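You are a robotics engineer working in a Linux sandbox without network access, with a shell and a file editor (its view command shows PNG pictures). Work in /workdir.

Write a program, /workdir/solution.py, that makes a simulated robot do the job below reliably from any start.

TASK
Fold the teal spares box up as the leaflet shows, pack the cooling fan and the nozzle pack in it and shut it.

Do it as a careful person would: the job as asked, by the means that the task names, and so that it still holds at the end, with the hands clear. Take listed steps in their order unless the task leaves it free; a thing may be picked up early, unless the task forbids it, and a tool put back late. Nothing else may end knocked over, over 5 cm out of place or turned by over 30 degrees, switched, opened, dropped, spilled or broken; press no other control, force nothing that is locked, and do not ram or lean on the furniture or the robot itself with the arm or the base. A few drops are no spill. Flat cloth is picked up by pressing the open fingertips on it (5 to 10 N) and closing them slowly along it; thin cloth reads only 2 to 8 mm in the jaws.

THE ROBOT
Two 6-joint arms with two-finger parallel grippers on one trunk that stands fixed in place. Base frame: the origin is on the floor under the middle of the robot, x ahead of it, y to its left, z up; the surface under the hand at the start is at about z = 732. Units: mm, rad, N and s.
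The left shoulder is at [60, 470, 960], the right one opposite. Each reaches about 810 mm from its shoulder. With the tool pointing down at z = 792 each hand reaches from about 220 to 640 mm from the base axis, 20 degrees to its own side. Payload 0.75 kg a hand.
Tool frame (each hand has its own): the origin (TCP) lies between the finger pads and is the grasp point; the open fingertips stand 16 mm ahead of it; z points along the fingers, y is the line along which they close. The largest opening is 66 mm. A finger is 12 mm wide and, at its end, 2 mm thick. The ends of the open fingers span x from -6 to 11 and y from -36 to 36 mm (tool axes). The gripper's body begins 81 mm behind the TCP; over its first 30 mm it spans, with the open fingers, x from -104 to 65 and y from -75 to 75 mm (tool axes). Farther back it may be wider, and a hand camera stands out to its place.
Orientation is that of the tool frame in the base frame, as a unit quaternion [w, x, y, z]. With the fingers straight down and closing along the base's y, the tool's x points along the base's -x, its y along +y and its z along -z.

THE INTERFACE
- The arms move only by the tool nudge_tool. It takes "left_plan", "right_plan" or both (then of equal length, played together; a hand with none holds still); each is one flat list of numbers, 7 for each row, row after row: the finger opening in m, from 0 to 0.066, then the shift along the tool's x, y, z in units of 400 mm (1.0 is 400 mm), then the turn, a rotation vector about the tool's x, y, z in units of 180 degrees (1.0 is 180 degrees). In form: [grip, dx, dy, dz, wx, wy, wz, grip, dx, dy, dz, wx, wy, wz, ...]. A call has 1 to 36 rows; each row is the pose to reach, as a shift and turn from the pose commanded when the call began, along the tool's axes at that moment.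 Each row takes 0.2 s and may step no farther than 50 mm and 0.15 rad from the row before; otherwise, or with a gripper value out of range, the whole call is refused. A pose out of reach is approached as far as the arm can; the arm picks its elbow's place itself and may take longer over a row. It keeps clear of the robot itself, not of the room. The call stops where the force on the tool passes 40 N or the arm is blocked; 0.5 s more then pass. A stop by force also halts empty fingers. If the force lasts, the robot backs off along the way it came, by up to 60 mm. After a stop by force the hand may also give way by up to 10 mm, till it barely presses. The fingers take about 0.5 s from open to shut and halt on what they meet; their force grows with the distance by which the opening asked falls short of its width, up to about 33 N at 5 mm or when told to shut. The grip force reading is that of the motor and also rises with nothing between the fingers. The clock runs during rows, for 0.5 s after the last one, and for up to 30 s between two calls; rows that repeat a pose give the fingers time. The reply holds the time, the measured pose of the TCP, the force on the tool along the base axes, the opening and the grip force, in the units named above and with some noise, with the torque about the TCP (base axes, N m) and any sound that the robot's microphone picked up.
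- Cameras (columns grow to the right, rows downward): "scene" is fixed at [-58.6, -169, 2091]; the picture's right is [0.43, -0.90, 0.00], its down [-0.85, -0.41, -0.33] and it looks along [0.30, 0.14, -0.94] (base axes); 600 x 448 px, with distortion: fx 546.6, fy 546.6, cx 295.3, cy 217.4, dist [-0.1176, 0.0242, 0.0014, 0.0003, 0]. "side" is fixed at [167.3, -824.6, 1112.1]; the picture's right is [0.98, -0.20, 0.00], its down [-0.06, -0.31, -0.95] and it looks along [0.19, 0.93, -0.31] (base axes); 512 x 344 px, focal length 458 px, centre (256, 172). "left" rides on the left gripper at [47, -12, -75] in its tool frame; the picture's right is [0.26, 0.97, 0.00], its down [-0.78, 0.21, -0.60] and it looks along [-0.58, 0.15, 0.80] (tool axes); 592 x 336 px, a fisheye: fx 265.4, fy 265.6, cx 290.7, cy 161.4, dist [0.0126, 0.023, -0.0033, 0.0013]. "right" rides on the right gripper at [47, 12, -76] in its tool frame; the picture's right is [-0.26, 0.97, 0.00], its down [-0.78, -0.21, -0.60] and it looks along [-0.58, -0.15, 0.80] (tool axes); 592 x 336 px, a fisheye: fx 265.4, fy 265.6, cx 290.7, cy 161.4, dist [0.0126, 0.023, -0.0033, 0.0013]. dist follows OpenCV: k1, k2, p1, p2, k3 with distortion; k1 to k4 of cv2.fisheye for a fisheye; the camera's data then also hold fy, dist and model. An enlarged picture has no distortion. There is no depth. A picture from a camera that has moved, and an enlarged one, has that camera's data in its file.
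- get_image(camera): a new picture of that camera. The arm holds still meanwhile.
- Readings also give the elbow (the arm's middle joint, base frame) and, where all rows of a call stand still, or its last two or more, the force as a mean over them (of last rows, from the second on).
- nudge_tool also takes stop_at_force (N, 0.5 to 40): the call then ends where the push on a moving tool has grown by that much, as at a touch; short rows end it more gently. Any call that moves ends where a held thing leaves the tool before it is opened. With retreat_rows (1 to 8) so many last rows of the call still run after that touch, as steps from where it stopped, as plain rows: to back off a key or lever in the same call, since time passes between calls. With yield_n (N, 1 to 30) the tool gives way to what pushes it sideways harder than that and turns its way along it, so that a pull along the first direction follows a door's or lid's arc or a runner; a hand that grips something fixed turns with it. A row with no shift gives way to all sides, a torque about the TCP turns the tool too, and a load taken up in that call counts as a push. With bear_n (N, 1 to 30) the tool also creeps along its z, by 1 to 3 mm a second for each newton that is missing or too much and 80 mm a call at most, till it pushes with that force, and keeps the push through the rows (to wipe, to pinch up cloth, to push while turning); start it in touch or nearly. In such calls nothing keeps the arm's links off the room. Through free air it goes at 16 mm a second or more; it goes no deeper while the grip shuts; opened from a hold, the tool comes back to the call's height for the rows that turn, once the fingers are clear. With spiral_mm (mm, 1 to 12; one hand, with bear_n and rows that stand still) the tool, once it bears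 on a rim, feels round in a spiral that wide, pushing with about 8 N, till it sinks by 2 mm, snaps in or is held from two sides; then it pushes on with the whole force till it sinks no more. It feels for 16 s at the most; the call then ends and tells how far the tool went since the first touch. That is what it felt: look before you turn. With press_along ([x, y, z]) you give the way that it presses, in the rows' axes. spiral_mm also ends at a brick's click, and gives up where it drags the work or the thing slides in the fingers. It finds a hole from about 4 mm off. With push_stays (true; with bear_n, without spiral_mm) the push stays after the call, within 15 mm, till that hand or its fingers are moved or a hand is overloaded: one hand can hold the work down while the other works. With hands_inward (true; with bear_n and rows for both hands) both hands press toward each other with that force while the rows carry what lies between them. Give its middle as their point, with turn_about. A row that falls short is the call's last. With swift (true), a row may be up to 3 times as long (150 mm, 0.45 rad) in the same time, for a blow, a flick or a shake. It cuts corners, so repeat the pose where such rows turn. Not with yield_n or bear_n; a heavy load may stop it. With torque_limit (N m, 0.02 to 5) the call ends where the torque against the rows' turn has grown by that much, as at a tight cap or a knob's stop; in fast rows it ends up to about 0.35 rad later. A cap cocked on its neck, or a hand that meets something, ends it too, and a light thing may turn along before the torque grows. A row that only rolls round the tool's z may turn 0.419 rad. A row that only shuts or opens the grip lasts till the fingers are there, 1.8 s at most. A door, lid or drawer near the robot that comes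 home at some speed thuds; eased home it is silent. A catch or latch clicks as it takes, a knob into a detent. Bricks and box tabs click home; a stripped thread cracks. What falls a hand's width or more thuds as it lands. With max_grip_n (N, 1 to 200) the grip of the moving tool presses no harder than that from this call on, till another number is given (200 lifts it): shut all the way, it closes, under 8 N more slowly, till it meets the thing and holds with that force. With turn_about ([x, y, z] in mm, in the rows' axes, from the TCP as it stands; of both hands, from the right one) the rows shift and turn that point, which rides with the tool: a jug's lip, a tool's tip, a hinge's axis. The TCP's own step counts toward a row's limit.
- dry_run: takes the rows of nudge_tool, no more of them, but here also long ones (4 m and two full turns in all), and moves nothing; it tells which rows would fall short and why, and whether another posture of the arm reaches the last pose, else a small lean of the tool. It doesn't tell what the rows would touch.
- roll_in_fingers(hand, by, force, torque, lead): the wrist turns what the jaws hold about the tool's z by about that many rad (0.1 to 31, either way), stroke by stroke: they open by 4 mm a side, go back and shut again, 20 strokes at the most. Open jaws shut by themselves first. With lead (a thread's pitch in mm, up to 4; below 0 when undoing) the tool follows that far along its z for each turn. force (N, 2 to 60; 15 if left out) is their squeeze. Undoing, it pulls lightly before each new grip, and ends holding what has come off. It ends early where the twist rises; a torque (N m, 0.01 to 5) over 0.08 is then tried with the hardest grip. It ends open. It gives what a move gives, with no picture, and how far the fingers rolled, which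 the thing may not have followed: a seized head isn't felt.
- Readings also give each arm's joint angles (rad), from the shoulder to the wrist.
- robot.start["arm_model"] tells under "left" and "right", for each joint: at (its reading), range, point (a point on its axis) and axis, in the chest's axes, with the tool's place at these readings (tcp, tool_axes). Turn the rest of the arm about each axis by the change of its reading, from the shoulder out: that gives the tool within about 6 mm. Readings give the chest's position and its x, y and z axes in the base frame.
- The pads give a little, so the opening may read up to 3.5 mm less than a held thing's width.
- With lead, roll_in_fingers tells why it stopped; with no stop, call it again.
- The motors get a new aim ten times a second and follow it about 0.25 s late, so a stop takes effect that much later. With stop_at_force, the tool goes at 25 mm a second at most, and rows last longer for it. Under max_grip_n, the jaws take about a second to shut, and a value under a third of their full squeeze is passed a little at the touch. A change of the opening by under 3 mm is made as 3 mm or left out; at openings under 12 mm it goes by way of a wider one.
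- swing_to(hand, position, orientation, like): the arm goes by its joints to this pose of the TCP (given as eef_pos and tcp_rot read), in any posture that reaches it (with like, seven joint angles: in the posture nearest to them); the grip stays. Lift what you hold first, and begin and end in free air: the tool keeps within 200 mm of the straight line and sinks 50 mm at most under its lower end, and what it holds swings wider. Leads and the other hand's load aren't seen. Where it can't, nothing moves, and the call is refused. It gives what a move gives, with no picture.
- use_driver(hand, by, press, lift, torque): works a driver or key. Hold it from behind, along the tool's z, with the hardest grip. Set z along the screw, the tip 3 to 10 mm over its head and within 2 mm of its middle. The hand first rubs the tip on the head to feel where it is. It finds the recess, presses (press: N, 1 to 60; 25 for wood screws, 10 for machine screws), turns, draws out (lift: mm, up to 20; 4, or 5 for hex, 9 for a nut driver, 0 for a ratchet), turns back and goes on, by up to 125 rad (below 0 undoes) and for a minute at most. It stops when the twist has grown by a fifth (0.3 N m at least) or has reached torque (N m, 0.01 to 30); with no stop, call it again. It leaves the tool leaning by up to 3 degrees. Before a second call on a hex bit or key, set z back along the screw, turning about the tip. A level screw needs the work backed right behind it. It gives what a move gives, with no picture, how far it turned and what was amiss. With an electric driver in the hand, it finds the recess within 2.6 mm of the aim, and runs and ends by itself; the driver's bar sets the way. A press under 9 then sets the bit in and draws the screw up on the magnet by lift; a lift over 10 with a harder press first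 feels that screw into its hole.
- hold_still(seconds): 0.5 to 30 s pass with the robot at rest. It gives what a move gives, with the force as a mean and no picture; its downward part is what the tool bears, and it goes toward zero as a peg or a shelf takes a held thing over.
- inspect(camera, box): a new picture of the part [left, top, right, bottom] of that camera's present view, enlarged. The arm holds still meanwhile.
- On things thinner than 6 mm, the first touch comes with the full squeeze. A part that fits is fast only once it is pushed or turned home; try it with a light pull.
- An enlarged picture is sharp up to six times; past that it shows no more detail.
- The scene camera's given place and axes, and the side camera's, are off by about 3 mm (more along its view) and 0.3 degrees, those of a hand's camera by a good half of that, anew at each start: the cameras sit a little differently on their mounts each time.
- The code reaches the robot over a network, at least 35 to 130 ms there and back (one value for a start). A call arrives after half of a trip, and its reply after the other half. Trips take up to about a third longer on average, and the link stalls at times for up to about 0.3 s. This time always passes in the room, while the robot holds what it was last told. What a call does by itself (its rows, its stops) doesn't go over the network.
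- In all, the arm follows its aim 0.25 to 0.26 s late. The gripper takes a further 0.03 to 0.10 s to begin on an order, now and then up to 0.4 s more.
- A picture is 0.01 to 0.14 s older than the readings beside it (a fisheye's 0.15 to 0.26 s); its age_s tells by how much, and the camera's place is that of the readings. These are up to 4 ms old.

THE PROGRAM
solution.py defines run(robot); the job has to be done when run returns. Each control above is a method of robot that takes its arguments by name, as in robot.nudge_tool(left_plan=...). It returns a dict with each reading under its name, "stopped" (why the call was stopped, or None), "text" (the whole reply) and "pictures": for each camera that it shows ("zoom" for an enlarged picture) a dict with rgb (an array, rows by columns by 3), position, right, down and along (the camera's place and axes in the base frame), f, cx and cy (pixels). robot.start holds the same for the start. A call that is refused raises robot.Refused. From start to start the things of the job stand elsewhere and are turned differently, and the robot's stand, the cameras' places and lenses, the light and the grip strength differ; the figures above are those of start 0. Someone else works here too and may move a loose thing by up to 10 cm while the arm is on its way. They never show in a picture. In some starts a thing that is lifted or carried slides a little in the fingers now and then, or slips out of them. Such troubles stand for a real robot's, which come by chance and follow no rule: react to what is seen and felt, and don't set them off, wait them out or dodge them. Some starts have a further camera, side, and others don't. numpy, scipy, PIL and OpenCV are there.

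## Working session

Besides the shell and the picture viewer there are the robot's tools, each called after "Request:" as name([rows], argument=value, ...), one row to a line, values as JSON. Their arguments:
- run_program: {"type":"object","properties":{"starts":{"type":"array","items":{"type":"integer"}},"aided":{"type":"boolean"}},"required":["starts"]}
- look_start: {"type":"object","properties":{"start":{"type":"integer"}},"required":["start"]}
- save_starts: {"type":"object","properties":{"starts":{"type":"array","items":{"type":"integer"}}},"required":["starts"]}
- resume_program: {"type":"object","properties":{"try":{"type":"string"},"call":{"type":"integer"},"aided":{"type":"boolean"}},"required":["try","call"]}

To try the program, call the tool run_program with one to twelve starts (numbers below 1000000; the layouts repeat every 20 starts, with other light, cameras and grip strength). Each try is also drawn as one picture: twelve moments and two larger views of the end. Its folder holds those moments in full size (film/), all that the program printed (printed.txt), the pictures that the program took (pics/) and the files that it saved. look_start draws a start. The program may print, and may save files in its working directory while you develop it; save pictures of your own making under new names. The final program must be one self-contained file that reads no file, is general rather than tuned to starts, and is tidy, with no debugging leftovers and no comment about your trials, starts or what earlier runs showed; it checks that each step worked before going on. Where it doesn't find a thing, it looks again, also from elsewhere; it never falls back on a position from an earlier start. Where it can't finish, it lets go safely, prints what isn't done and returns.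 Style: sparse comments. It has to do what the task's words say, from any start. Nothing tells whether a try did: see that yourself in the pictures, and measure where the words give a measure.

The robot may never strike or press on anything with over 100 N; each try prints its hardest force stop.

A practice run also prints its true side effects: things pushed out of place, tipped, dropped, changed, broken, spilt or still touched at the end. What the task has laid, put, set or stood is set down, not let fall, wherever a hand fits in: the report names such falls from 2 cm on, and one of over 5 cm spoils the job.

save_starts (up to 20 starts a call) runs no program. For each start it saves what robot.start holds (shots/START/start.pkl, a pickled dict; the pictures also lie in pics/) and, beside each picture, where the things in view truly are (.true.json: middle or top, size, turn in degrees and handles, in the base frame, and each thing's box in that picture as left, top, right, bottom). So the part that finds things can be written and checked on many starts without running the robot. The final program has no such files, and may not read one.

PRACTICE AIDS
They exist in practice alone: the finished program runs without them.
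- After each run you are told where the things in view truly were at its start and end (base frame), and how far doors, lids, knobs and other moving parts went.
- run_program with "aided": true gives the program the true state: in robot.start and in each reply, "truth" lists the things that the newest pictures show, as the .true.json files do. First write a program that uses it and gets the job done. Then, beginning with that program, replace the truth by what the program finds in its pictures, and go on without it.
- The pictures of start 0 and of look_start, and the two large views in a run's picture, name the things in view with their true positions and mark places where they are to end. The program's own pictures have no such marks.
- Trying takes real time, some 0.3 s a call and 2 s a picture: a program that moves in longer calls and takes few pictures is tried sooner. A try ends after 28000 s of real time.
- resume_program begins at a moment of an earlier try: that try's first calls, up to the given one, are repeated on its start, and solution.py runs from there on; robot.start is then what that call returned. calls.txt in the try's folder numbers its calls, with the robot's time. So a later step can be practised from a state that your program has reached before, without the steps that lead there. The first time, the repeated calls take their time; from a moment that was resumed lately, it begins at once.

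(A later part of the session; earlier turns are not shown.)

Request:
resume_program(try="016_start12", call=70, aided=true)

```text
start 12: the program ran to its end; ended at 233 s after 41 calls; force stops 0; side effects: none; picture: runs/021_start12/film.png
truly, at the start (base frame, mm): teal spares box middle [383.0, 12.0, 733.0], turned 166.0 degrees; cooling fan middle [305.0, 317.0, 742.0], turned -106.0 degrees; teal spares box inside top [382.0, 11.0, 735.0], turned 166.0 degrees; nozzle pack middle [529.0, -314.0, 741.0], turned -128.0 degrees; teal spares box right front ear middle [297.0, 135.0, 733.0], turned to -0.0 degrees (shut 90.0, open 0.0); teal spares box front wall middle [407.0, 108.0, 733.0], turned to -0.0 degrees (shut 90.0, open 0.0); teal spares box wall top middle [414.0, 137.0, 733.0], turned to -0.0 degrees (shut 90.0, open 0.0); teal spares box back wall middle [358.0, -83.0, 733.0], turned to -0.0 degrees (shut 90.0, open 0.0); teal spares box inner wall middle [421.0, 165.0, 733.0], turned to -0.0 degrees (shut 90.0, open 0.0); teal spares box lid middle [336.0, -173.0, 733.0], turned to -0.0 degrees (shut 90.0, open 0.0); teal spares box right side middle [273.0, 40.0, 733.0], turned to -0.0 degrees (shut 90.0, open 0.0); teal spares box right back ear middle [249.0, -54.0, 733.0], turned to 0.0 degrees (shut 90.0, open 0.0); teal spares box right lid wing middle [236.0, -151.0, 733.0], turned to 0.0 degrees (shut 90.0, open 0.0); teal spares box left back ear middle [468.0, -110.0, 733.0], turned to 0.0 degrees (shut 90.0, open 0.0); teal spares box left lid wing middle [434.0, -201.0, 733.0], turned to 0.0 degrees (shut 90.0, open 0.0); teal spares box lid flap middle [314.0, -259.0, 733.0], turned to 0.0 degrees (shut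 90.0, open 0.0)
truly, at the end (base frame, mm): teal spares box middle [411.0, 26.0, 733.0], turned 159.0 degrees; cooling fan middle [305.0, 317.0, 742.0], turned -106.0 degrees; teal spares box inside top [410.0, 25.0, 735.0], turned 159.0 degrees; nozzle pack middle [529.0, -314.0, 741.0], turned -128.0 degrees; teal spares box right front ear middle [377.0, 109.0, 764.0], turned to 96.6 degrees (shut 90.0, open 0.0); teal spares box right back ear middle [330.0, -12.0, 764.0], turned to 96.1 degrees (shut 90.0, open 0.0); teal spares box left front ear middle [493.0, 64.0, 765.0], turned to 96.2 degrees (shut 90.0, open 0.0); teal spares box left back ear middle [445.0, -58.0, 765.0], turned to 94.6 degrees (shut 90.0, open 0.0); teal spares box front wall middle [447.0, 118.0, 733.0], turned to -0.0 degrees (shut 90.0, open 0.0); teal spares box back wall middle [375.0, -65.0, 733.0], turned to 0.0 degrees (shut 90.0, open 0.0); teal spares box wall top middle [457.0, 146.0, 734.0], turned to 0.4 degrees (shut 90.0, open 0.0); teal spares box inner wall middle [468.0, 173.0, 734.0], turned to 0.0 degrees (shut 90.0, open 0.0); teal spares box lid middle [341.0, -152.0, 734.0], turned to 0.0 degrees (shut 90.0, open 0.0); teal spares box right side middle [327.0, 59.0, 760.0], turned to 81.7 degrees (shut 90.0, open 0.0); teal spares box left side middle [496.0, -7.0, 760.0], turned to 79.3 degrees (shut 90.0, open 0.0); teal spares box right lid wing middle [245.0, -118.0, 734.0], turned to 0.2 degrees (shut 90.0, open 0.0)
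truly, parts that move: teal spares box right front ear turns from 90 (shut) to 0 (open) degrees: -0 at the start, -0.5 to 163.1 on the way, 96.6 at the end; teal spares box front wall turns from 90 (shut) to 0 (open) degrees: -0 at the start, -0.1 to 0.2 on the way, -0 at the end; teal spares box wall top turns from 90 (shut) to 0 (open) degrees: -0 at the start, -0 to 0.4 on the way, 0.4 at the end; teal spares box back wall turns from 90 (shut) to 0 (open) degrees: -0 at the start, -0.3 to 0.4 on the way, 0 at the end; teal spares box inner wall turns from 90 (shut) to 0 (open) degrees: -0 at the start, -0 to -0 on the way, 0 at the end; teal spares box lid turns from 90 (shut) to 0 (open) degrees: -0 at the start, -0.1 to 0.2 on the way, 0 at the end; teal spares box right side turns from 90 (shut) to 0 (open) degrees: -0 at the start, -0 to 91.4 on the way, 81.7 at the end; teal spares box right back ear turns from 90 (shut) to 0 (open) degrees: 0 at the start, -0.5 to 162.2 on the way, 96.1 at the end
start 71 [405.7  24.2 158.1]  {'rside': 82, 'lside': 81} F [ 0  1 -2] [ 5 -1  0] B [1 2 0] [-3 -5 -1]
TIGHT fold_ears:79 {'lim': '5 j1'}
c 75 [405.5  24.3 158.2]  {'lfear': 106} F [ 2 -2 -6] [ 1 -1  1] B [1 4 0] [-1 -5 15]
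d 76 [405.5  24.2 158.2]  {'lfear': 53} F [ 0 -1  0] [ 8 -1  2] B [1 4 0] [-2 -6 14]
e 77 [405.5  24.2 158.2]  {'lside': 79, 'lfear': 109} F [ 0 -3  1] [ 8 -4  1] B [1 4 0] [-2 -6 15]
TIGHT fold_ears:79 {'lim': '5 j1'}
swept 78 [405.3  24.2 158.3]  {'lside': 87, 'lfear': 162} F [-1 -3  1] [ 8 -3  1] B [2 4 0] [-2 -4 15]
held 79 [405.2  24.1 158.2]  {} F [-1 -2  1] [ 4 -3  3] B [2 4 0] [-1 -3 15]
rest 80 [405.1  24.1 158.2]  {'lside': 80, 'lfear': 96} F [ 0  0 -2] [ 0  0 -2] B [2 4 0] [-1 -4 14]
c 82 [405.2  24.  158.2]  {'rfear': 106} F [-1 -1 -2] [ 4 -3  1] B [2 4 0] [-1 -3 15]
d 83 [405.2  24.1 158.2]  {'rfear': 52} F [ 0  0 -1] [-5  1 -3] B [2 4 0] [-1 -3 16]
e 84 [405.2  24.  158.2]  {'rfear': 104} F [ 1 -3 -2] [ 3 -2  2] B [2 4 0] [-1 -3 15]
swept 85 [407.4  21.8 157.6]  {'rfear': 163} F [ 0 -3 -2] [-5  1 -2] B [0 5 0] [-1  0 17]
held 86 [407.3  21.9 157.6]  {} F [ 0 -1 -1] [-2  0 -4] B [0 5 0] [-2 -1 17]
rest 87 [407.3  21.9 157.6]  {'rfear': 97} F [-1 -1 -1] [ 0  0 -2] B [0 5 0] [-1 -1 16]
c 95 [407.1  23.3 157.9]  {'lbear': 102} F [ 2 -2 -3] [-7  3 15] B [ 0  2 -2] [3 6 2]
d 96 [407.1  23.3 157.9]  {'lside': 76, 'lbear': 50} F [ 2 -2 -3] [-7  2 14] B [-1  2  0] [3 4 1]
e 97 [407.   23.3 157.8]  {'lbear': 103} F [ 2 -2 -3] [-6  3 14] B [-1  2 -1] [2 6 1]
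swept 98 [406.7  24.2 157.6]  {'lside': 83, 'lbear': 162} F [ 3 -3 -3] [-4  3 16] B [-2  3  0] [3 6 3]
held 99 [406.6  24.2 157.7]  {} F [ 3 -3 -3] [-5  3 13] B [-2  2 -1] [1 2 2]
rest 100 [406.3  24.3 157.7]  {'lside': 79, 'lbear': 95} F [ 3 -3 -3] [-4  2 14] B [ 0  0 -2] [ 0  0 -3]
c 102 [407.   25.7 157.6]  {'rside': 87, 'rbear': 131} F [ 3 -4 -3] [ 0  1 13] B [-1  2  1] [2 7 2]
d 103 [407.   25.8 157.6]  {'rside': 79, 'rbear': 66} F [ 3 -4 -3] [ 0  2 12] B [0 0 0] [ 0 -4 -3]
e 104 [407.1  25.8 157.5]  {'rside': 85, 'rbear': 106} F [ 3 -4 -3] [ 0  2 13] B [0 1 0] [2 7 2]
TIGHT fold_ears:79 {'hands': '13 blk-blk'}
swept 105 [410.8  26.6 158.6]  {'rside': 91, 'rbear': 161} F [ 2 -7 -3] [-1  0 12] B [-2  0 -1] [1 8 1]
held 106 [410.8  26.6 158.6]  {'rbear': 162} F [ 2 -7 -3] [-2  0 14] B [-1 -1 -1] [0 3 2]
rest 107 [410.8  26.4 158.7]  {'rside': 82, 'rbear': 96} F [ 2 -7 -3] [-1  0 14] B [-1  0 -1] [-1  1 -2]
SAVED ears 111
```

```bash
cd /workdir; ls; ls src runs | head -80; wc -l src/*.py solution.py; cat solution.py
```

```text
mont.py
pics
runs
shots
solution.py
src
start0
v
runs:
002_start8
003_start1
004_start6
005_start12
006_start12
007_start12
008_start12
009_start12
010_start12
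011_start12
012_start12
013_start12
014_start12
015_start12
016_start12
017_start12
018_start12
019_start12
020_start12
021_start12

src:
__pycache__
base0.py
boxm.py
ctl.py
dev.py
dry.py
geo.py
ops.py
rig.py
   86 src/base0.py
  104 src/boxm.py
  123 src/ctl.py
   88 src/dev.py
   11 src/dry.py
   21 src/geo.py
   82 src/ops.py
  114 src/rig.py
    9 solution.py
  638 total
import sys; sys.path.insert(0,'/workdir/src')
from dev import *; from ops import *
def run(robot):
    g=Checked(robot); g.load('016_start12/sides'); j=Job(g)
    g.zoom('scene',[400,30,732],110); j.look('start')
    home=lambda:g.move({j.B:[j.box.way((0,100,120),aim(-90,55),66)],j.F:[j.box.way((0,-100,120),aim(100,55),66)]},speed=180)
    j.fold_ears(False); home(); g.zoom('side',j.box.P(0,0,30),160,'z1'); g.zoom('scene',j.box.c,110)
    j.fold_ears(True); home(); g.zoom('side',j.box.P(0,0,30),160,'z2'); g.zoom('scene',j.box.c,110)
    g.save('ears')
```

```bash
cd /workdir; cat src/base0.py src/rig.py src/ops.py
```

```text
import numpy as np, pickle, os
from PIL import Image
from scipy.spatial.transform import Rotation as Rot
np.set_printoptions(precision=1, suppress=True, linewidth=200)
def q2R(q): return Rot.from_quat([q[1],q[2],q[3],q[0]]).as_matrix()
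def R2q(R):
    q=Rot.from_matrix(R).as_quat(); return [float(q[3]),float(q[0]),float(q[1]),float(q[2])]
def rv(v): return Rot.from_rotvec(v).as_matrix()
def Rz(a): return rv([0,0,np.radians(a)])
def Ry(a): return rv([0,np.radians(a),0])
def Rx(a): return rv([np.radians(a),0,0])
DOWN=np.diag([-1.,1,-1])
class Bot:
    def __init__(s,robot):
        s.r=robot; s.last=robot.start
        s.p={h:np.array(s.last[h+'_eef_pos']) for h in ('left','right')}
        s.R={h:q2R(s.last[h+'_tcp_rot']) for h in ('left','right')}
        s.g={h:66. for h in s.p}
        s.log=[]
    def pos(s,h): return np.array(s.last[h+'_eef_pos'])
    def rot(s,h): return q2R(s.last[h+'_tcp_rot'])
    def show(s,h,tag=''):
        print(tag,h,'cmd',s.p[h],'err',s.pos(h)-s.p[h],'rot',np.degrees(Rot.from_matrix(s.rot(h)@s.R[h].T).as_rotvec()),'F',np.array(s.last[h+'_force']),'w',s.last[h+'_width'],s.last['stopped'] or '')
    def go(s,h,p=None,R=None,g=None,step=40,**kw):
        p=s.p[h] if p is None else np.array(p,float); R=s.R[h] if R is None else R
        if g is not None: s.g[h]=g
        d=s.R[h].T@(p-s.p[h]); w=Rot.from_matrix(s.R[h].T@R).as_rotvec()
        n=int(min(36,max(1,np.ceil(np.linalg.norm(d)/step),np.ceil(np.linalg.norm(w)/0.14))))
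        rows=[]
        for i in range(1,n+1): rows+= [s.g[h]/1000]+list(d*i/n/400)+list(w*i/n/np.pi)
        s.last=s.r.nudge_tool(**{h+'_plan':[float(x) for x in rows]},**kw)
        s.p[h]=p; s.R[h]=R
        return s.last
    def zoom(s,cam,box,name):
        r=s.r.inspect(camera=cam,box=[int(b) for b in box]); p=r['pictures']['zoom']
        Image.fromarray(p['rgb']).save(name+'.png'); pickle.dump((p,{k:v for k,v in {**s.last,**r}.items() if k!="pictures"},r.get('truth')),open(name+'.pkl','wb')); return p
    def img(s,cam,name):
        r=s.r.get_image(camera=cam); p=r['pictures'][cam]
        Image.fromarray(p['rgb']).save(name+'.png'); pickle.dump((p,{k:v for k,v in {**s.last,**r}.items() if k!="pictures"},r.get('truth')),open(name+'.pkl','wb')); return p
def proj(c,P):
    P=np.atleast_2d(P)-c['position']; x,y,z=P@c['right'],P@c['down'],P@c['along']
    m=c.get('model'); d=c.get('dist')
    if m=='fisheye':
        r=np.hypot(x,y)+1e-9; t=np.arctan2(r,z); td=t*(1+d[0]*t**2+d[1]*t**4+d[2]*t**6+d[3]*t**8); a,b=x/r*td,y/r*td
    else:
        a,b=x/z,y/z
        if m=='radial':
            r2=a*a+b*b; k=1+d[0]*r2+d[1]*r2**2+d[4]*r2**3
            a,b=a*k+2*d[2]*a*b+d[3]*(r2+2*a*a), b*k+d[2]*(r2+2*b*b)+2*d[3]*a*b
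    return np.stack([c['cx']+c['f']*a,c['cy']+c.get('fy',c['f'])*b],-1)
def zbox(c,P,half):
    u=proj(c,P)[0]; z=(np.array(P)-c['position'])@c['along']; hw=half*c['f']/z; H,W=c['rgb'].shape[:2]; hh=hw*H/W
    u=[np.clip(u[0],hw,W-hw),np.clip(u[1],hh,H-hh)]
    return [u[0]-hw,u[1]-hh,u[0]+hw,u[1]+hh]

SIDE={'left':-1,'right':1}
UP,UPOFF,FORE,HAND=305.85,0.19595,300.0,199.7
LIM=np.array([[-3.054,3.054],[-1.815,1.2217],[0.035,3.107],[-3.054,3.054],[-1.8326,2.199],[-3.054,3.054]])
CT=np.array([[0,0,1.],[0,1,0],[-1,0,0]])
def rx(a): c,s=np.cos(a),np.sin(a); return np.array([[1,0,0],[0,c,-s],[0,s,c]])
def ry(a): c,s=np.cos(a),np.sin(a); return np.array([[c,0,s],[0,1,0],[-s,0,c]])
def rz(a): c,s=np.cos(a),np.sin(a); return np.array([[c,-s,0],[s,c,0],[0,0,1]])
def shoulder(h): return np.array([60.,-470*SIDE[h],960])
def fk(h,q,full=False):
    s=SIDE[h]; A=rz(s*q[0]); e=shoulder(h)+A@ry(q[1]+UPOFF)@[0,0,UP]
    F=A@ry(q[1]+q[2]-np.pi/2); w=e+F[:,0]*FORE
    R=F@rx(s*q[3])@ry(q[4])@rx(s*q[5])@CT
    if full: return w+R[:,2]*HAND,R,e,w,F
    return w+R[:,2]*HAND,R
def ik(h,p,R,ref=None):
    s=SIDE[h]; w=np.asarray(p)-R[:,2]*HAND-shoulder(h)
    az=np.arctan2(w[1],w[0]); r=np.hypot(w[0],w[1]); d=np.hypot(r,w[2])
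    if d>UP+FORE-0.01: return None
    a=np.arccos(np.clip((UP*UP+d*d-FORE*FORE)/(2*UP*d),-1,1)); e=np.arccos(np.clip((UP*UP+FORE*FORE-d*d)/(2*UP*FORE),-1,1))
    q1=np.arctan2(r,w[2])-a-UPOFF; q2=np.pi-e+UPOFF
    M=(rz(az)@ry(q1+q2-np.pi/2)).T@R@CT.T
    q4=np.arccos(np.clip(M[0,0],-1,1)); q3=np.arctan2(M[1,0],-M[2,0]); q5=np.arctan2(M[0,1],M[0,2])
    c=[np.array([s*az,q1,q2,s*q3,q4,s*q5])]
    if ref is not None:
        wr=lambda x:(x+np.pi)%(2*np.pi)-np.pi
        c.append(np.array([s*az,q1,q2,wr(s*q3+np.pi),-q4,wr(s*q5+np.pi)]))
        c.sort(key=lambda q:np.abs(q-ref).sum())
    return c[0]
def okq(q,m=0.03): return q is not None and np.all(q>LIM[:,0]+m) and np.all(q<LIM[:,1]-m)
def joints(rep,h): return np.array(rep[h+'_joint angles'])[[0,1,3,4,5,6]]
def aim(az,pitch,roll=0): return Rz(az)@Ry(pitch)@Rx(roll)@CT
from boxm import *
from scipy.optimize import least_squares
FRIC=np.radians([0.13,1.2,0.36,0.1,0.12,0.2])
STIFF=np.array([170,420,230,25,52,10.])
TIP=np.array([2.5,0,16.]); Z=np.array([0,0,1.]); FLIP=np.array([1.,-1,1])
def sag(h,q):
    p,R,e,w,_=fk(h,q,True); sh=shoulder(h); a=rz(SIDE[h]*q[0])[:,0]
    m=[(0.8,sh+(e-sh)*0.68),(1.1,e+(w-e)*0.55),(1.1,w+R[:,2]*80)]
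    return np.radians([0,0.135*9.81e-3*sum(k*(c-sh)@a for k,c in m),0.07*9.81e-3*sum(k*(c-e)@a for k,c in m[1:]),0,0,0])
def give(h,q,F,pt):
    p,R,e,w,Fm=fk(h,q,True); s=SIDE[h]; sh=shoulder(h); A=rz(s*q[0])
    axes=np.array([[0,0,s],A[:,1],A[:,1],s*Fm[:,0],(Fm@rx(s*q[3]))[:,1],s*R[:,2]])
    return np.cross(axes,p+R@pt-np.array([sh,sh,e,w,w,w]))@F/1000/STIFF
def rotvec(R): return Rot.from_matrix(R).as_rotvec()
class Unreachable(Exception): pass
class Stopped(Exception): pass
class Way:
    """Tool point pt at p, tool axes R, opening grip, force f on what it touches."""
    def __init__(s,p,R,grip,f=(0,0,0),pt=TIP):
        s.p,s.R,s.grip,s.f,s.pt=np.array(p,float),R,grip,np.array(f,float),np.array(pt,float)
        if np.linalg.det(R)<0: s.R,s.pt=R*FLIP,s.pt*FLIP
    def but(s,d=(0,0,0),grip=None,f=(0,0,0)): return Way(s.p+d,s.R,s.grip if grip is None else grip,f,s.pt)
    def tcp(s): return s.p-s.R@s.pt
    def toward(s,o,k):
        mix=lambda a,b:a+(b-a)*k
        return Way(mix(s.p,o.p),s.R@rv(rotvec(s.R.T@o.R)*k),mix(s.grip,o.grip),mix(s.f,o.f),mix(s.pt,o.pt))
class Arm:
    def __init__(s,h,rep):
        s.h=h; s.off=np.zeros(6); s.mount=np.zeros(6); s.sgn=np.zeros(6); s.read(rep); s.settle(66.)
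    def read(s,rep):
        h=s.h
        if h+'_eef_pos' not in rep: return
        s.rq=joints(rep,h); s.rp=np.array(rep[h+'_eef_pos']); s.rR=q2R(rep[h+'_tcp_rot'])
        s.force=np.array(rep[h+'_force']); s.width=rep[h+'_width']; s.update()
    def update(s):
        s.q=s.rq+s.off; p,s.R=fk(s.h,s.q); s.p=p+s.rp-fk(s.h,s.rq)[0]; s.tip=s.p+s.R@TIP
    def settle(s,grip):
        s.cp,s.cR,s.goal=s.rp,s.rR,s.q; s.way=Way(s.tip,s.R,grip)
    def error(s): return s.p+s.R@s.way.pt-s.way.p
class Rig:
    def __init__(s,robot):
        s.r=robot; s.rep=robot.start; s.a={h:Arm(h,s.rep) for h in SIDE}; s.n=0; s.truth=s.rep.get('truth'); s.cams=s.rep.get('pictures')
    def take(s,rep):
        s.rep=rep; s.n+=1; s.truth=rep.get('truth',s.truth)
        for a in s.a.values(): a.read(rep)
        return rep
    def swing(s,a,w):
        q=ik(a.h,w.tcp(),w.R)-a.off; cp,cR=fk(a.h,q)
        s.take(s.r.swing_to(hand=a.h,position=cp.tolist(),orientation=R2q(cR),like=np.insert(q,2,0).tolist())); a.settle(a.way.grip); a.cp,a.cR=cp,cR
    def trace(s,plans,speed,turn,hold):
        ways={a:[a.way]+list(w) for a,w in plans.items()}; m=max(map(len,ways.values())); T=np.full(m-1,1e-3)
        for v in ways.values():
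            v+=[v[-1]]*(m-len(v))
            for k,(x,y) in enumerate(zip(v,v[1:])):
                T[k]=max(T[k],np.linalg.norm(y.tcp()+y.R@TIP-x.tcp()-x.R@TIP)/speed,np.degrees(np.linalg.norm(rotvec(x.R.T@y.R)))/turn,abs(y.grip-x.grip)/100,np.linalg.norm(y.f-x.f)/25)
        n=int(np.ceil(T.sum()/0.2)); cum=np.r_[0,np.cumsum(T)]; out={}
        for a,v in ways.items():
            q=a.goal; sg=a.sgn; edge=a.q+give(a.h,q,a.way.f,a.way.pt); out[a]=[]
            for t in np.r_[np.arange(1,n+1)/n,np.ones(hold)]*cum[-1]:
                k=min(np.searchsorted(cum,t-1e-9)-1,m-2); w=v[k].toward(v[k+1],(t-cum[k])/T[k]); q=ik(a.h,w.tcp(),w.R,q)
                if q is None or not okq(q-a.off,0.02): raise Unreachable(f'{a.h} hand cannot reach {w.p.round()} {q}')
                qv=q+give(a.h,q,w.f,w.pt); mv=np.abs(qv-edge)>0.0012; sg=np.where(mv,np.sign(qv-edge),sg); edge=np.where(mv,qv,edge)
                out[a].append((q,sg,w,qv))
        return out
    def move(s,plans,speed=100.,turn=30.,hold=1,**kw):
        tr=s.trace(plans,speed,turn,hold); n=len(next(iter(tr.values()))); k=0
        while k<n:
            rows={a:[] for a in tr}; prev={a:(a.cp,a.cR) for a in tr}; cnt=0
            while k<n:
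                tg={a:fk(a.h,L[k][3]-a.off-sag(a.h,L[k][0])+FRIC*L[k][1]) for a,L in tr.items()}
                sub=int(max(np.ceil(max(np.linalg.norm(tg[a][0]-prev[a][0])/48,np.linalg.norm(rotvec(prev[a][1].T@tg[a][1]))/0.145,1e-6)) for a in tr))
                if cnt+sub>36: break
                for a in tr:
                    r=rotvec(prev[a][1].T@tg[a][1])
                    for f in np.arange(1,sub+1)/sub:
                        p=prev[a][0]+(tg[a][0]-prev[a][0])*f; R=prev[a][1]@rv(r*f)
                        rows[a]+=[np.clip(tr[a][k][2].grip,0,66)/1000,*(a.cR.T@(p-a.cp)/400),*(rotvec(a.cR.T@R)/np.pi)]
                    prev[a]=tg[a]
                cnt+=sub; k+=1
            rep=s.take(s.r.nudge_tool(**{a.h+'_plan':[float(x) for x in v] for a,v in rows.items()},**kw))
            for a in tr: (a.cp,a.cR),(a.goal,a.sgn,a.way)=prev[a],tr[a][k-1][:3]
            note=[l for l in rep['text'].split('\n') if not l.startswith(('left_','right_','clock','chest','left joints','right joints','stops so'))]
            if note: print('NOTE',s.n,note)
            if rep['stopped']:
                print('STOP',s.n,rep['stopped'])
                for a in s.a.values(): a.settle(a.way.grip)
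                raise Stopped(rep['stopped'])
        return True
    def go(s,a,*way,**kw): return s.move({a:way},**kw)
    def wait(s,t): s.take(s.r.hold_still(seconds=t))
    def pic(s,cam,name=None):
        p=s.take(s.r.get_image(camera=cam))['pictures'][cam]
        if name: s.keep(p,name)
        return p
    def zoom(s,cam,P,half,name=None):
        p=s.take(s.r.inspect(camera=cam,box=[int(x) for x in zbox(s.cams[cam],P,half)]))['pictures']['zoom']
        if name: s.keep(p,name)
        return p
    def keep(s,p,name):
        Image.fromarray(p['rgb']).save(name+'.png'); pickle.dump((p,{h:(a.q,a.width,a.mount,a.off) for h,a in s.a.items()},s.truth),open(name+'.pkl','wb'))
    def save(s,name,**extra):
        pickle.dump((s.n,{h:a.__dict__ for h,a in s.a.items()},s.cams,extra),open(name+'.st','wb')); print('SAVED',name,s.n)
    def load(s,path):
        s.n,d,s.cams,extra=pickle.load(open('/workdir/runs/'+path+'.st','rb'))
        for h in d:
            a=s.a[h]; a.__dict__.update(d[h]); a.read(s.rep)
            if 'way' not in d[h]: p,R=fk(h,a.goal); a.way=Way(p+R@TIP,R,a.grip)
        return extra
class Frame:
    def __init__(s,c,M): s.c,s.M=np.array(c,float),M
    def P(s,u,v,z): return s.c+s.M@[u,v,z]
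    def sub(s,c=(0,0,0),M=np.eye(3)): return Frame(s.P(*c),s.M@M)
    def way(s,p,R,grip,f=(0,0,0),pt=TIP): return Way(s.P(*p),s.M@R,grip,s.M@f,pt)
    def local(s,P): return s.M.T@(P-s.c)
from rig import *
from itertools import product
def cs(a): return np.cos(np.radians(a)),np.sin(np.radians(a))
HEEL=(8.5,0,16)
BULK=np.array([(x,y,z) for x,y,z in product((-25,25),(-75,75),(-81,-104))]+[(65,y,-85) for y in (-25,25)]+[(-108,y,-110) for y in (-24,24)]+[(x,y,-45) for x in (-25,25) for y in (-59,59)])
def pad(s,g): return (8.5,s*g/2,16)
def ease(arm,ways):
    """How far a path stays from the arm's limits, its straight wrist and the robot's own plate; about degrees."""
    m=20.
    for w in ways+[a.toward(b,k) for a,b in zip(ways,ways[1:]) if np.abs(a.R-b.R).max()>0.2 for k in (.25,.5,.75)]:
        p=w.tcp(); slack=UP+FORE-np.linalg.norm(p-w.R[:,2]*HAND-shoulder(arm.h))
        if slack<1: return (slack-12)/2-10
        q=ik(arm.h,p,w.R); b=BULK@w.R.T+p
        m=min(m,(slack-12)/2,np.degrees(q[4])-14,np.degrees(min((q-LIM[:,0]).min(),(LIM[:,1]-q).min()))-4,(np.maximum(b[:,0]-178,b[:,2]-833).min()-18)/2)
    return m
class Job:
    def __init__(s,g,mirror=False):
        s.g=g; s.m=-1 if mirror else 1; s.F,s.B=(g.a['right'],g.a['left']) if mirror else (g.a['left'],g.a['right']); s.ang={}; s.chosen=[]
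    def frame(s,x,y,yaw): return Frame([x,s.m*y,TABLE],np.diag([1.,s.m,1])@Rz(yaw))
    def look(s,tag=''):
        pose,ang=truth_state(s.g.truth)
        if s.m<0: ang={(k.translate(str.maketrans('lr','rl'))[0]+k[1:] if k[1:] in ('side','bear','fear','wing') else k):v for k,v in ang.items()}
        s.pose=np.array([pose[0],s.m*pose[1],pose[2]%360 if s.m>0 else (180-pose[2])%360]); s.box=s.frame(*s.pose); s.ang.update(ang)
        if tag: s.tell(tag)
    def tell(s,tag):
        T={t['name']:t for t in s.g.truth}; L=s.box.M.T; last=getattr(s,'told',{}); s.told=dict(s.ang); i=lambda v:np.round(v).astype(int)
        print(tag,s.g.n,s.pose,T.get('teal spares box',{}).get('tilt') or '',{k:round(v) for k,v in s.ang.items() if abs(v-last.get(k,0))>1},'F',i(L@s.F.error()),i(L@s.F.force),'B',i(L@s.B.error()),i(L@s.B.force))
    def choose(s,arm,path,*ranges):
        """The parameters, each range with its favourite first, at which the arm plays the path with most ease."""
        score=lambda o:min(ease(arm,path(*o)),5)-0.04*sum(abs(x-r[0]) for x,r in zip(o,ranges))
        o=max(product(*ranges),key=score); s.chosen.append((arm.h[0],o,round(float(ease(arm,path(*o))),1))); return o
    def rise(s,a,h=70):
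        w=a.way; s.g.go(a,w.but(),w.but(Z*h),speed=100)
    def press(s,a,fr,u,v,azs,pitches,grip=60,force=15,over=70):
        at=lambda az,pitch:fr.way((u,v,3.5),aim(az,pitch),grip,pt=HEEL); w=at(*s.choose(a,lambda *o:[at(*o),at(*o).but(Z*over)],azs,pitches))
        s.g.go(a,w.but(Z*over),speed=180,turn=45); s.g.go(a,w.but(Z*12),w,w,w.but(f=-Z*force),speed=60)
    def drag(s,goal,vF,vB):
        g=s.g; spec={s.F:(vF,(125,110,140,95)),s.B:(vB,(-100,-85,-115,-70))}; frs=[s.frame(*(s.pose+(np.array(goal)-s.pose)*k)) for k in np.linspace(0,1,5)]; P={}
        for a,(v,azs) in spec.items():
            path=lambda az,pitch:[fr.way((0,v,3.5),aim(az,pitch),20,pt=HEEL) for fr in frs]; P[a]=path(*s.choose(a,path,azs,(60,50,42,70,80)))
        g.move({a:[p[0].but(Z*60)] for a,p in P.items()},speed=180,turn=45); g.move({a:[p[0].but(Z*12),p[0],p[0],p[0].but(f=-Z*7)] for a,p in P.items()},speed=60)
        f={a:-Z*7+3*(p[-1].p-p[0].p)/max(np.linalg.norm(p[-1].p-p[0].p),5) for a,p in P.items()}
        g.move({a:[w.but(f=f[a]) for w in p] for a,p in P.items()},speed=60,turn=20,hold=2); s.look('dragged')
        g.move({a:[a.way.but(f=-Z*5),a.way.but(),a.way.but(Z*40)] for a in spec})
    def fold_side(s,name,top=141):
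        g=s.g; near=name=='rside'; hold,work=(s.B,s.F) if near else (s.F,s.B); K=Rz(180*near); pt=pad(-1,66); v=10; f=s.box.sub(M=K)
        tool=lambda ramp:Ry(ramp)@aim(-90,pitch)
        def lift(a,n=9):
            c,sn=cs(a); return f.way((-86.5-53*c,v,1.5+53*sn),tool(-8+a/2),66,n*np.array([c,0,-sn])+(min(a/10,2)-(a==0))*np.array([sn,0,c]),pt)
        def arc(a,n=3,r=44):
            c,sn=cs(a); E=np.array([-86.5-53*c-1.5*sn,v+np.interp(a,(40,120),(0,25)),1.5+53*sn-1.5*c]); d=np.array([0.34,0,-0.94]) if a<70 else np.array([c,0,-sn])
            return f.way(E+d*min(53-r,3+a/4),tool(-15),66,n*min(a/60,1)*np.array([sn,0,c])+np.interp(a,(20,50),(5,0))*np.array([c,0,-sn]),pt)
        def path(p):
            nonlocal pitch; pitch=p; return [lift(0).but(Z*50-7*f.M[:,0]),arc(0).but(-7*f.M[:,0]),arc(60),arc(top),arc(70).but(Z*50)]
        pitch,=s.choose(work,path,(62,55,70,48,78))
        s.press(hold,f,20,-20,(100,90,110,120),(52,47,58)); s.look('hold')
        for k in range(3):
            f=s.box.sub(M=K)
            if s.ang.get(name,0)>4: break
            w=f.way((-146,v,1.5),tool(-8),66,pt=pt)
            g.go(work,w.but(Z*(50 if k==0 else 15)),speed=180,turn=45); g.go(work,w,w.but(f=-2*Z),speed=60)
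            g.go(work,lift(0),speed=20); g.go(work,*[lift(a) for a in np.linspace(0,32,7)],speed=50,hold=0); s.look('lift')
            g.go(work,f.way((-148,v,30),tool(-8),66,pt=pt),speed=80); s.look('rest')
        f=s.box.sub(M=K)
        w=f.way((-146,v,1.5),tool(-15),66,pt=pt); g.go(work,w.but(Z*20),w,w.but(f=-1*Z),speed=60); g.go(work,arc(6),speed=25); s.look('tuck')
        g.go(work,*[arc(a) for a in np.linspace(6,top,14)],speed=45); s.look('top'); g.wait(8); s.look('held')
        g.go(work,*[arc(a,0) for a in np.linspace(top,68,6)],speed=70); s.rise(work,50); s.rise(hold); s.look('rest')
    def fold_ears(s,back,gap=18):
        g=s.g; work,hold=(s.B,s.F) if back else (s.F,s.B); sv=-1 if back else 1
        s.press(hold,s.box.sub(M=Rz(180*back)),0,106,(-90,-80,-100),(60,52,68,76),grip=60,force=14,over=80)
        for su in (1,-1):
            s.look(); f=s.box.sub(M=np.diag([su,sv,1.])).sub((-86.5,-68.3,0))
            def path(pitch,steep,lean):
                O=lambda u,v,z=9,grip=66:f.way((u,v,z),Ry(-7)@aim(90,pitch),grip,pt=(7,grip/2,16))
                I=lambda u,v,az,grip,z=11:f.way((u,v,z),Ry(lean)@aim(az,steep),grip,pt=(2.5,-grip/2,16))
                return [O(-22,-42,75),O(-22,-42,25),O(-8,-43),O(4,-44),O(20,-40),O(33,-28,9,52),O(41,-10,10,46),O(42,2,11,46),O(38,-30,11,46),O(34,-56,12,46),I(24,-54,88,56),I(27,-36,88,56),I(37,-18,88,58),I(41,0,85,58),I(41,8,84,50),
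                        I(39,20,84,42),I(31,31,85,34),I(gap-1.5,38,86,gap),I(30,31,85,34),I(40,16,85,46),I(42,-10,85,58),I(42,-12,85,62,80)]
            p=path(*s.choose(work,path,(62,56,68,50,75,82),(66,60,72,54,80),(0,4,8)))
            g.go(work,p[0],speed=180,turn=45); g.go(work,*p[1:8],speed=70); s.look('c'); g.go(work,*p[8:11],speed=90); s.look('d'); g.go(work,*p[11:15],speed=60); s.look('e'); g.go(work,*p[15:18],speed=40); s.look('swept')
            g.wait(7); s.look('held')
            g.go(work,*p[18:],speed=60); s.look('rest')
        s.rise(hold,80)
```

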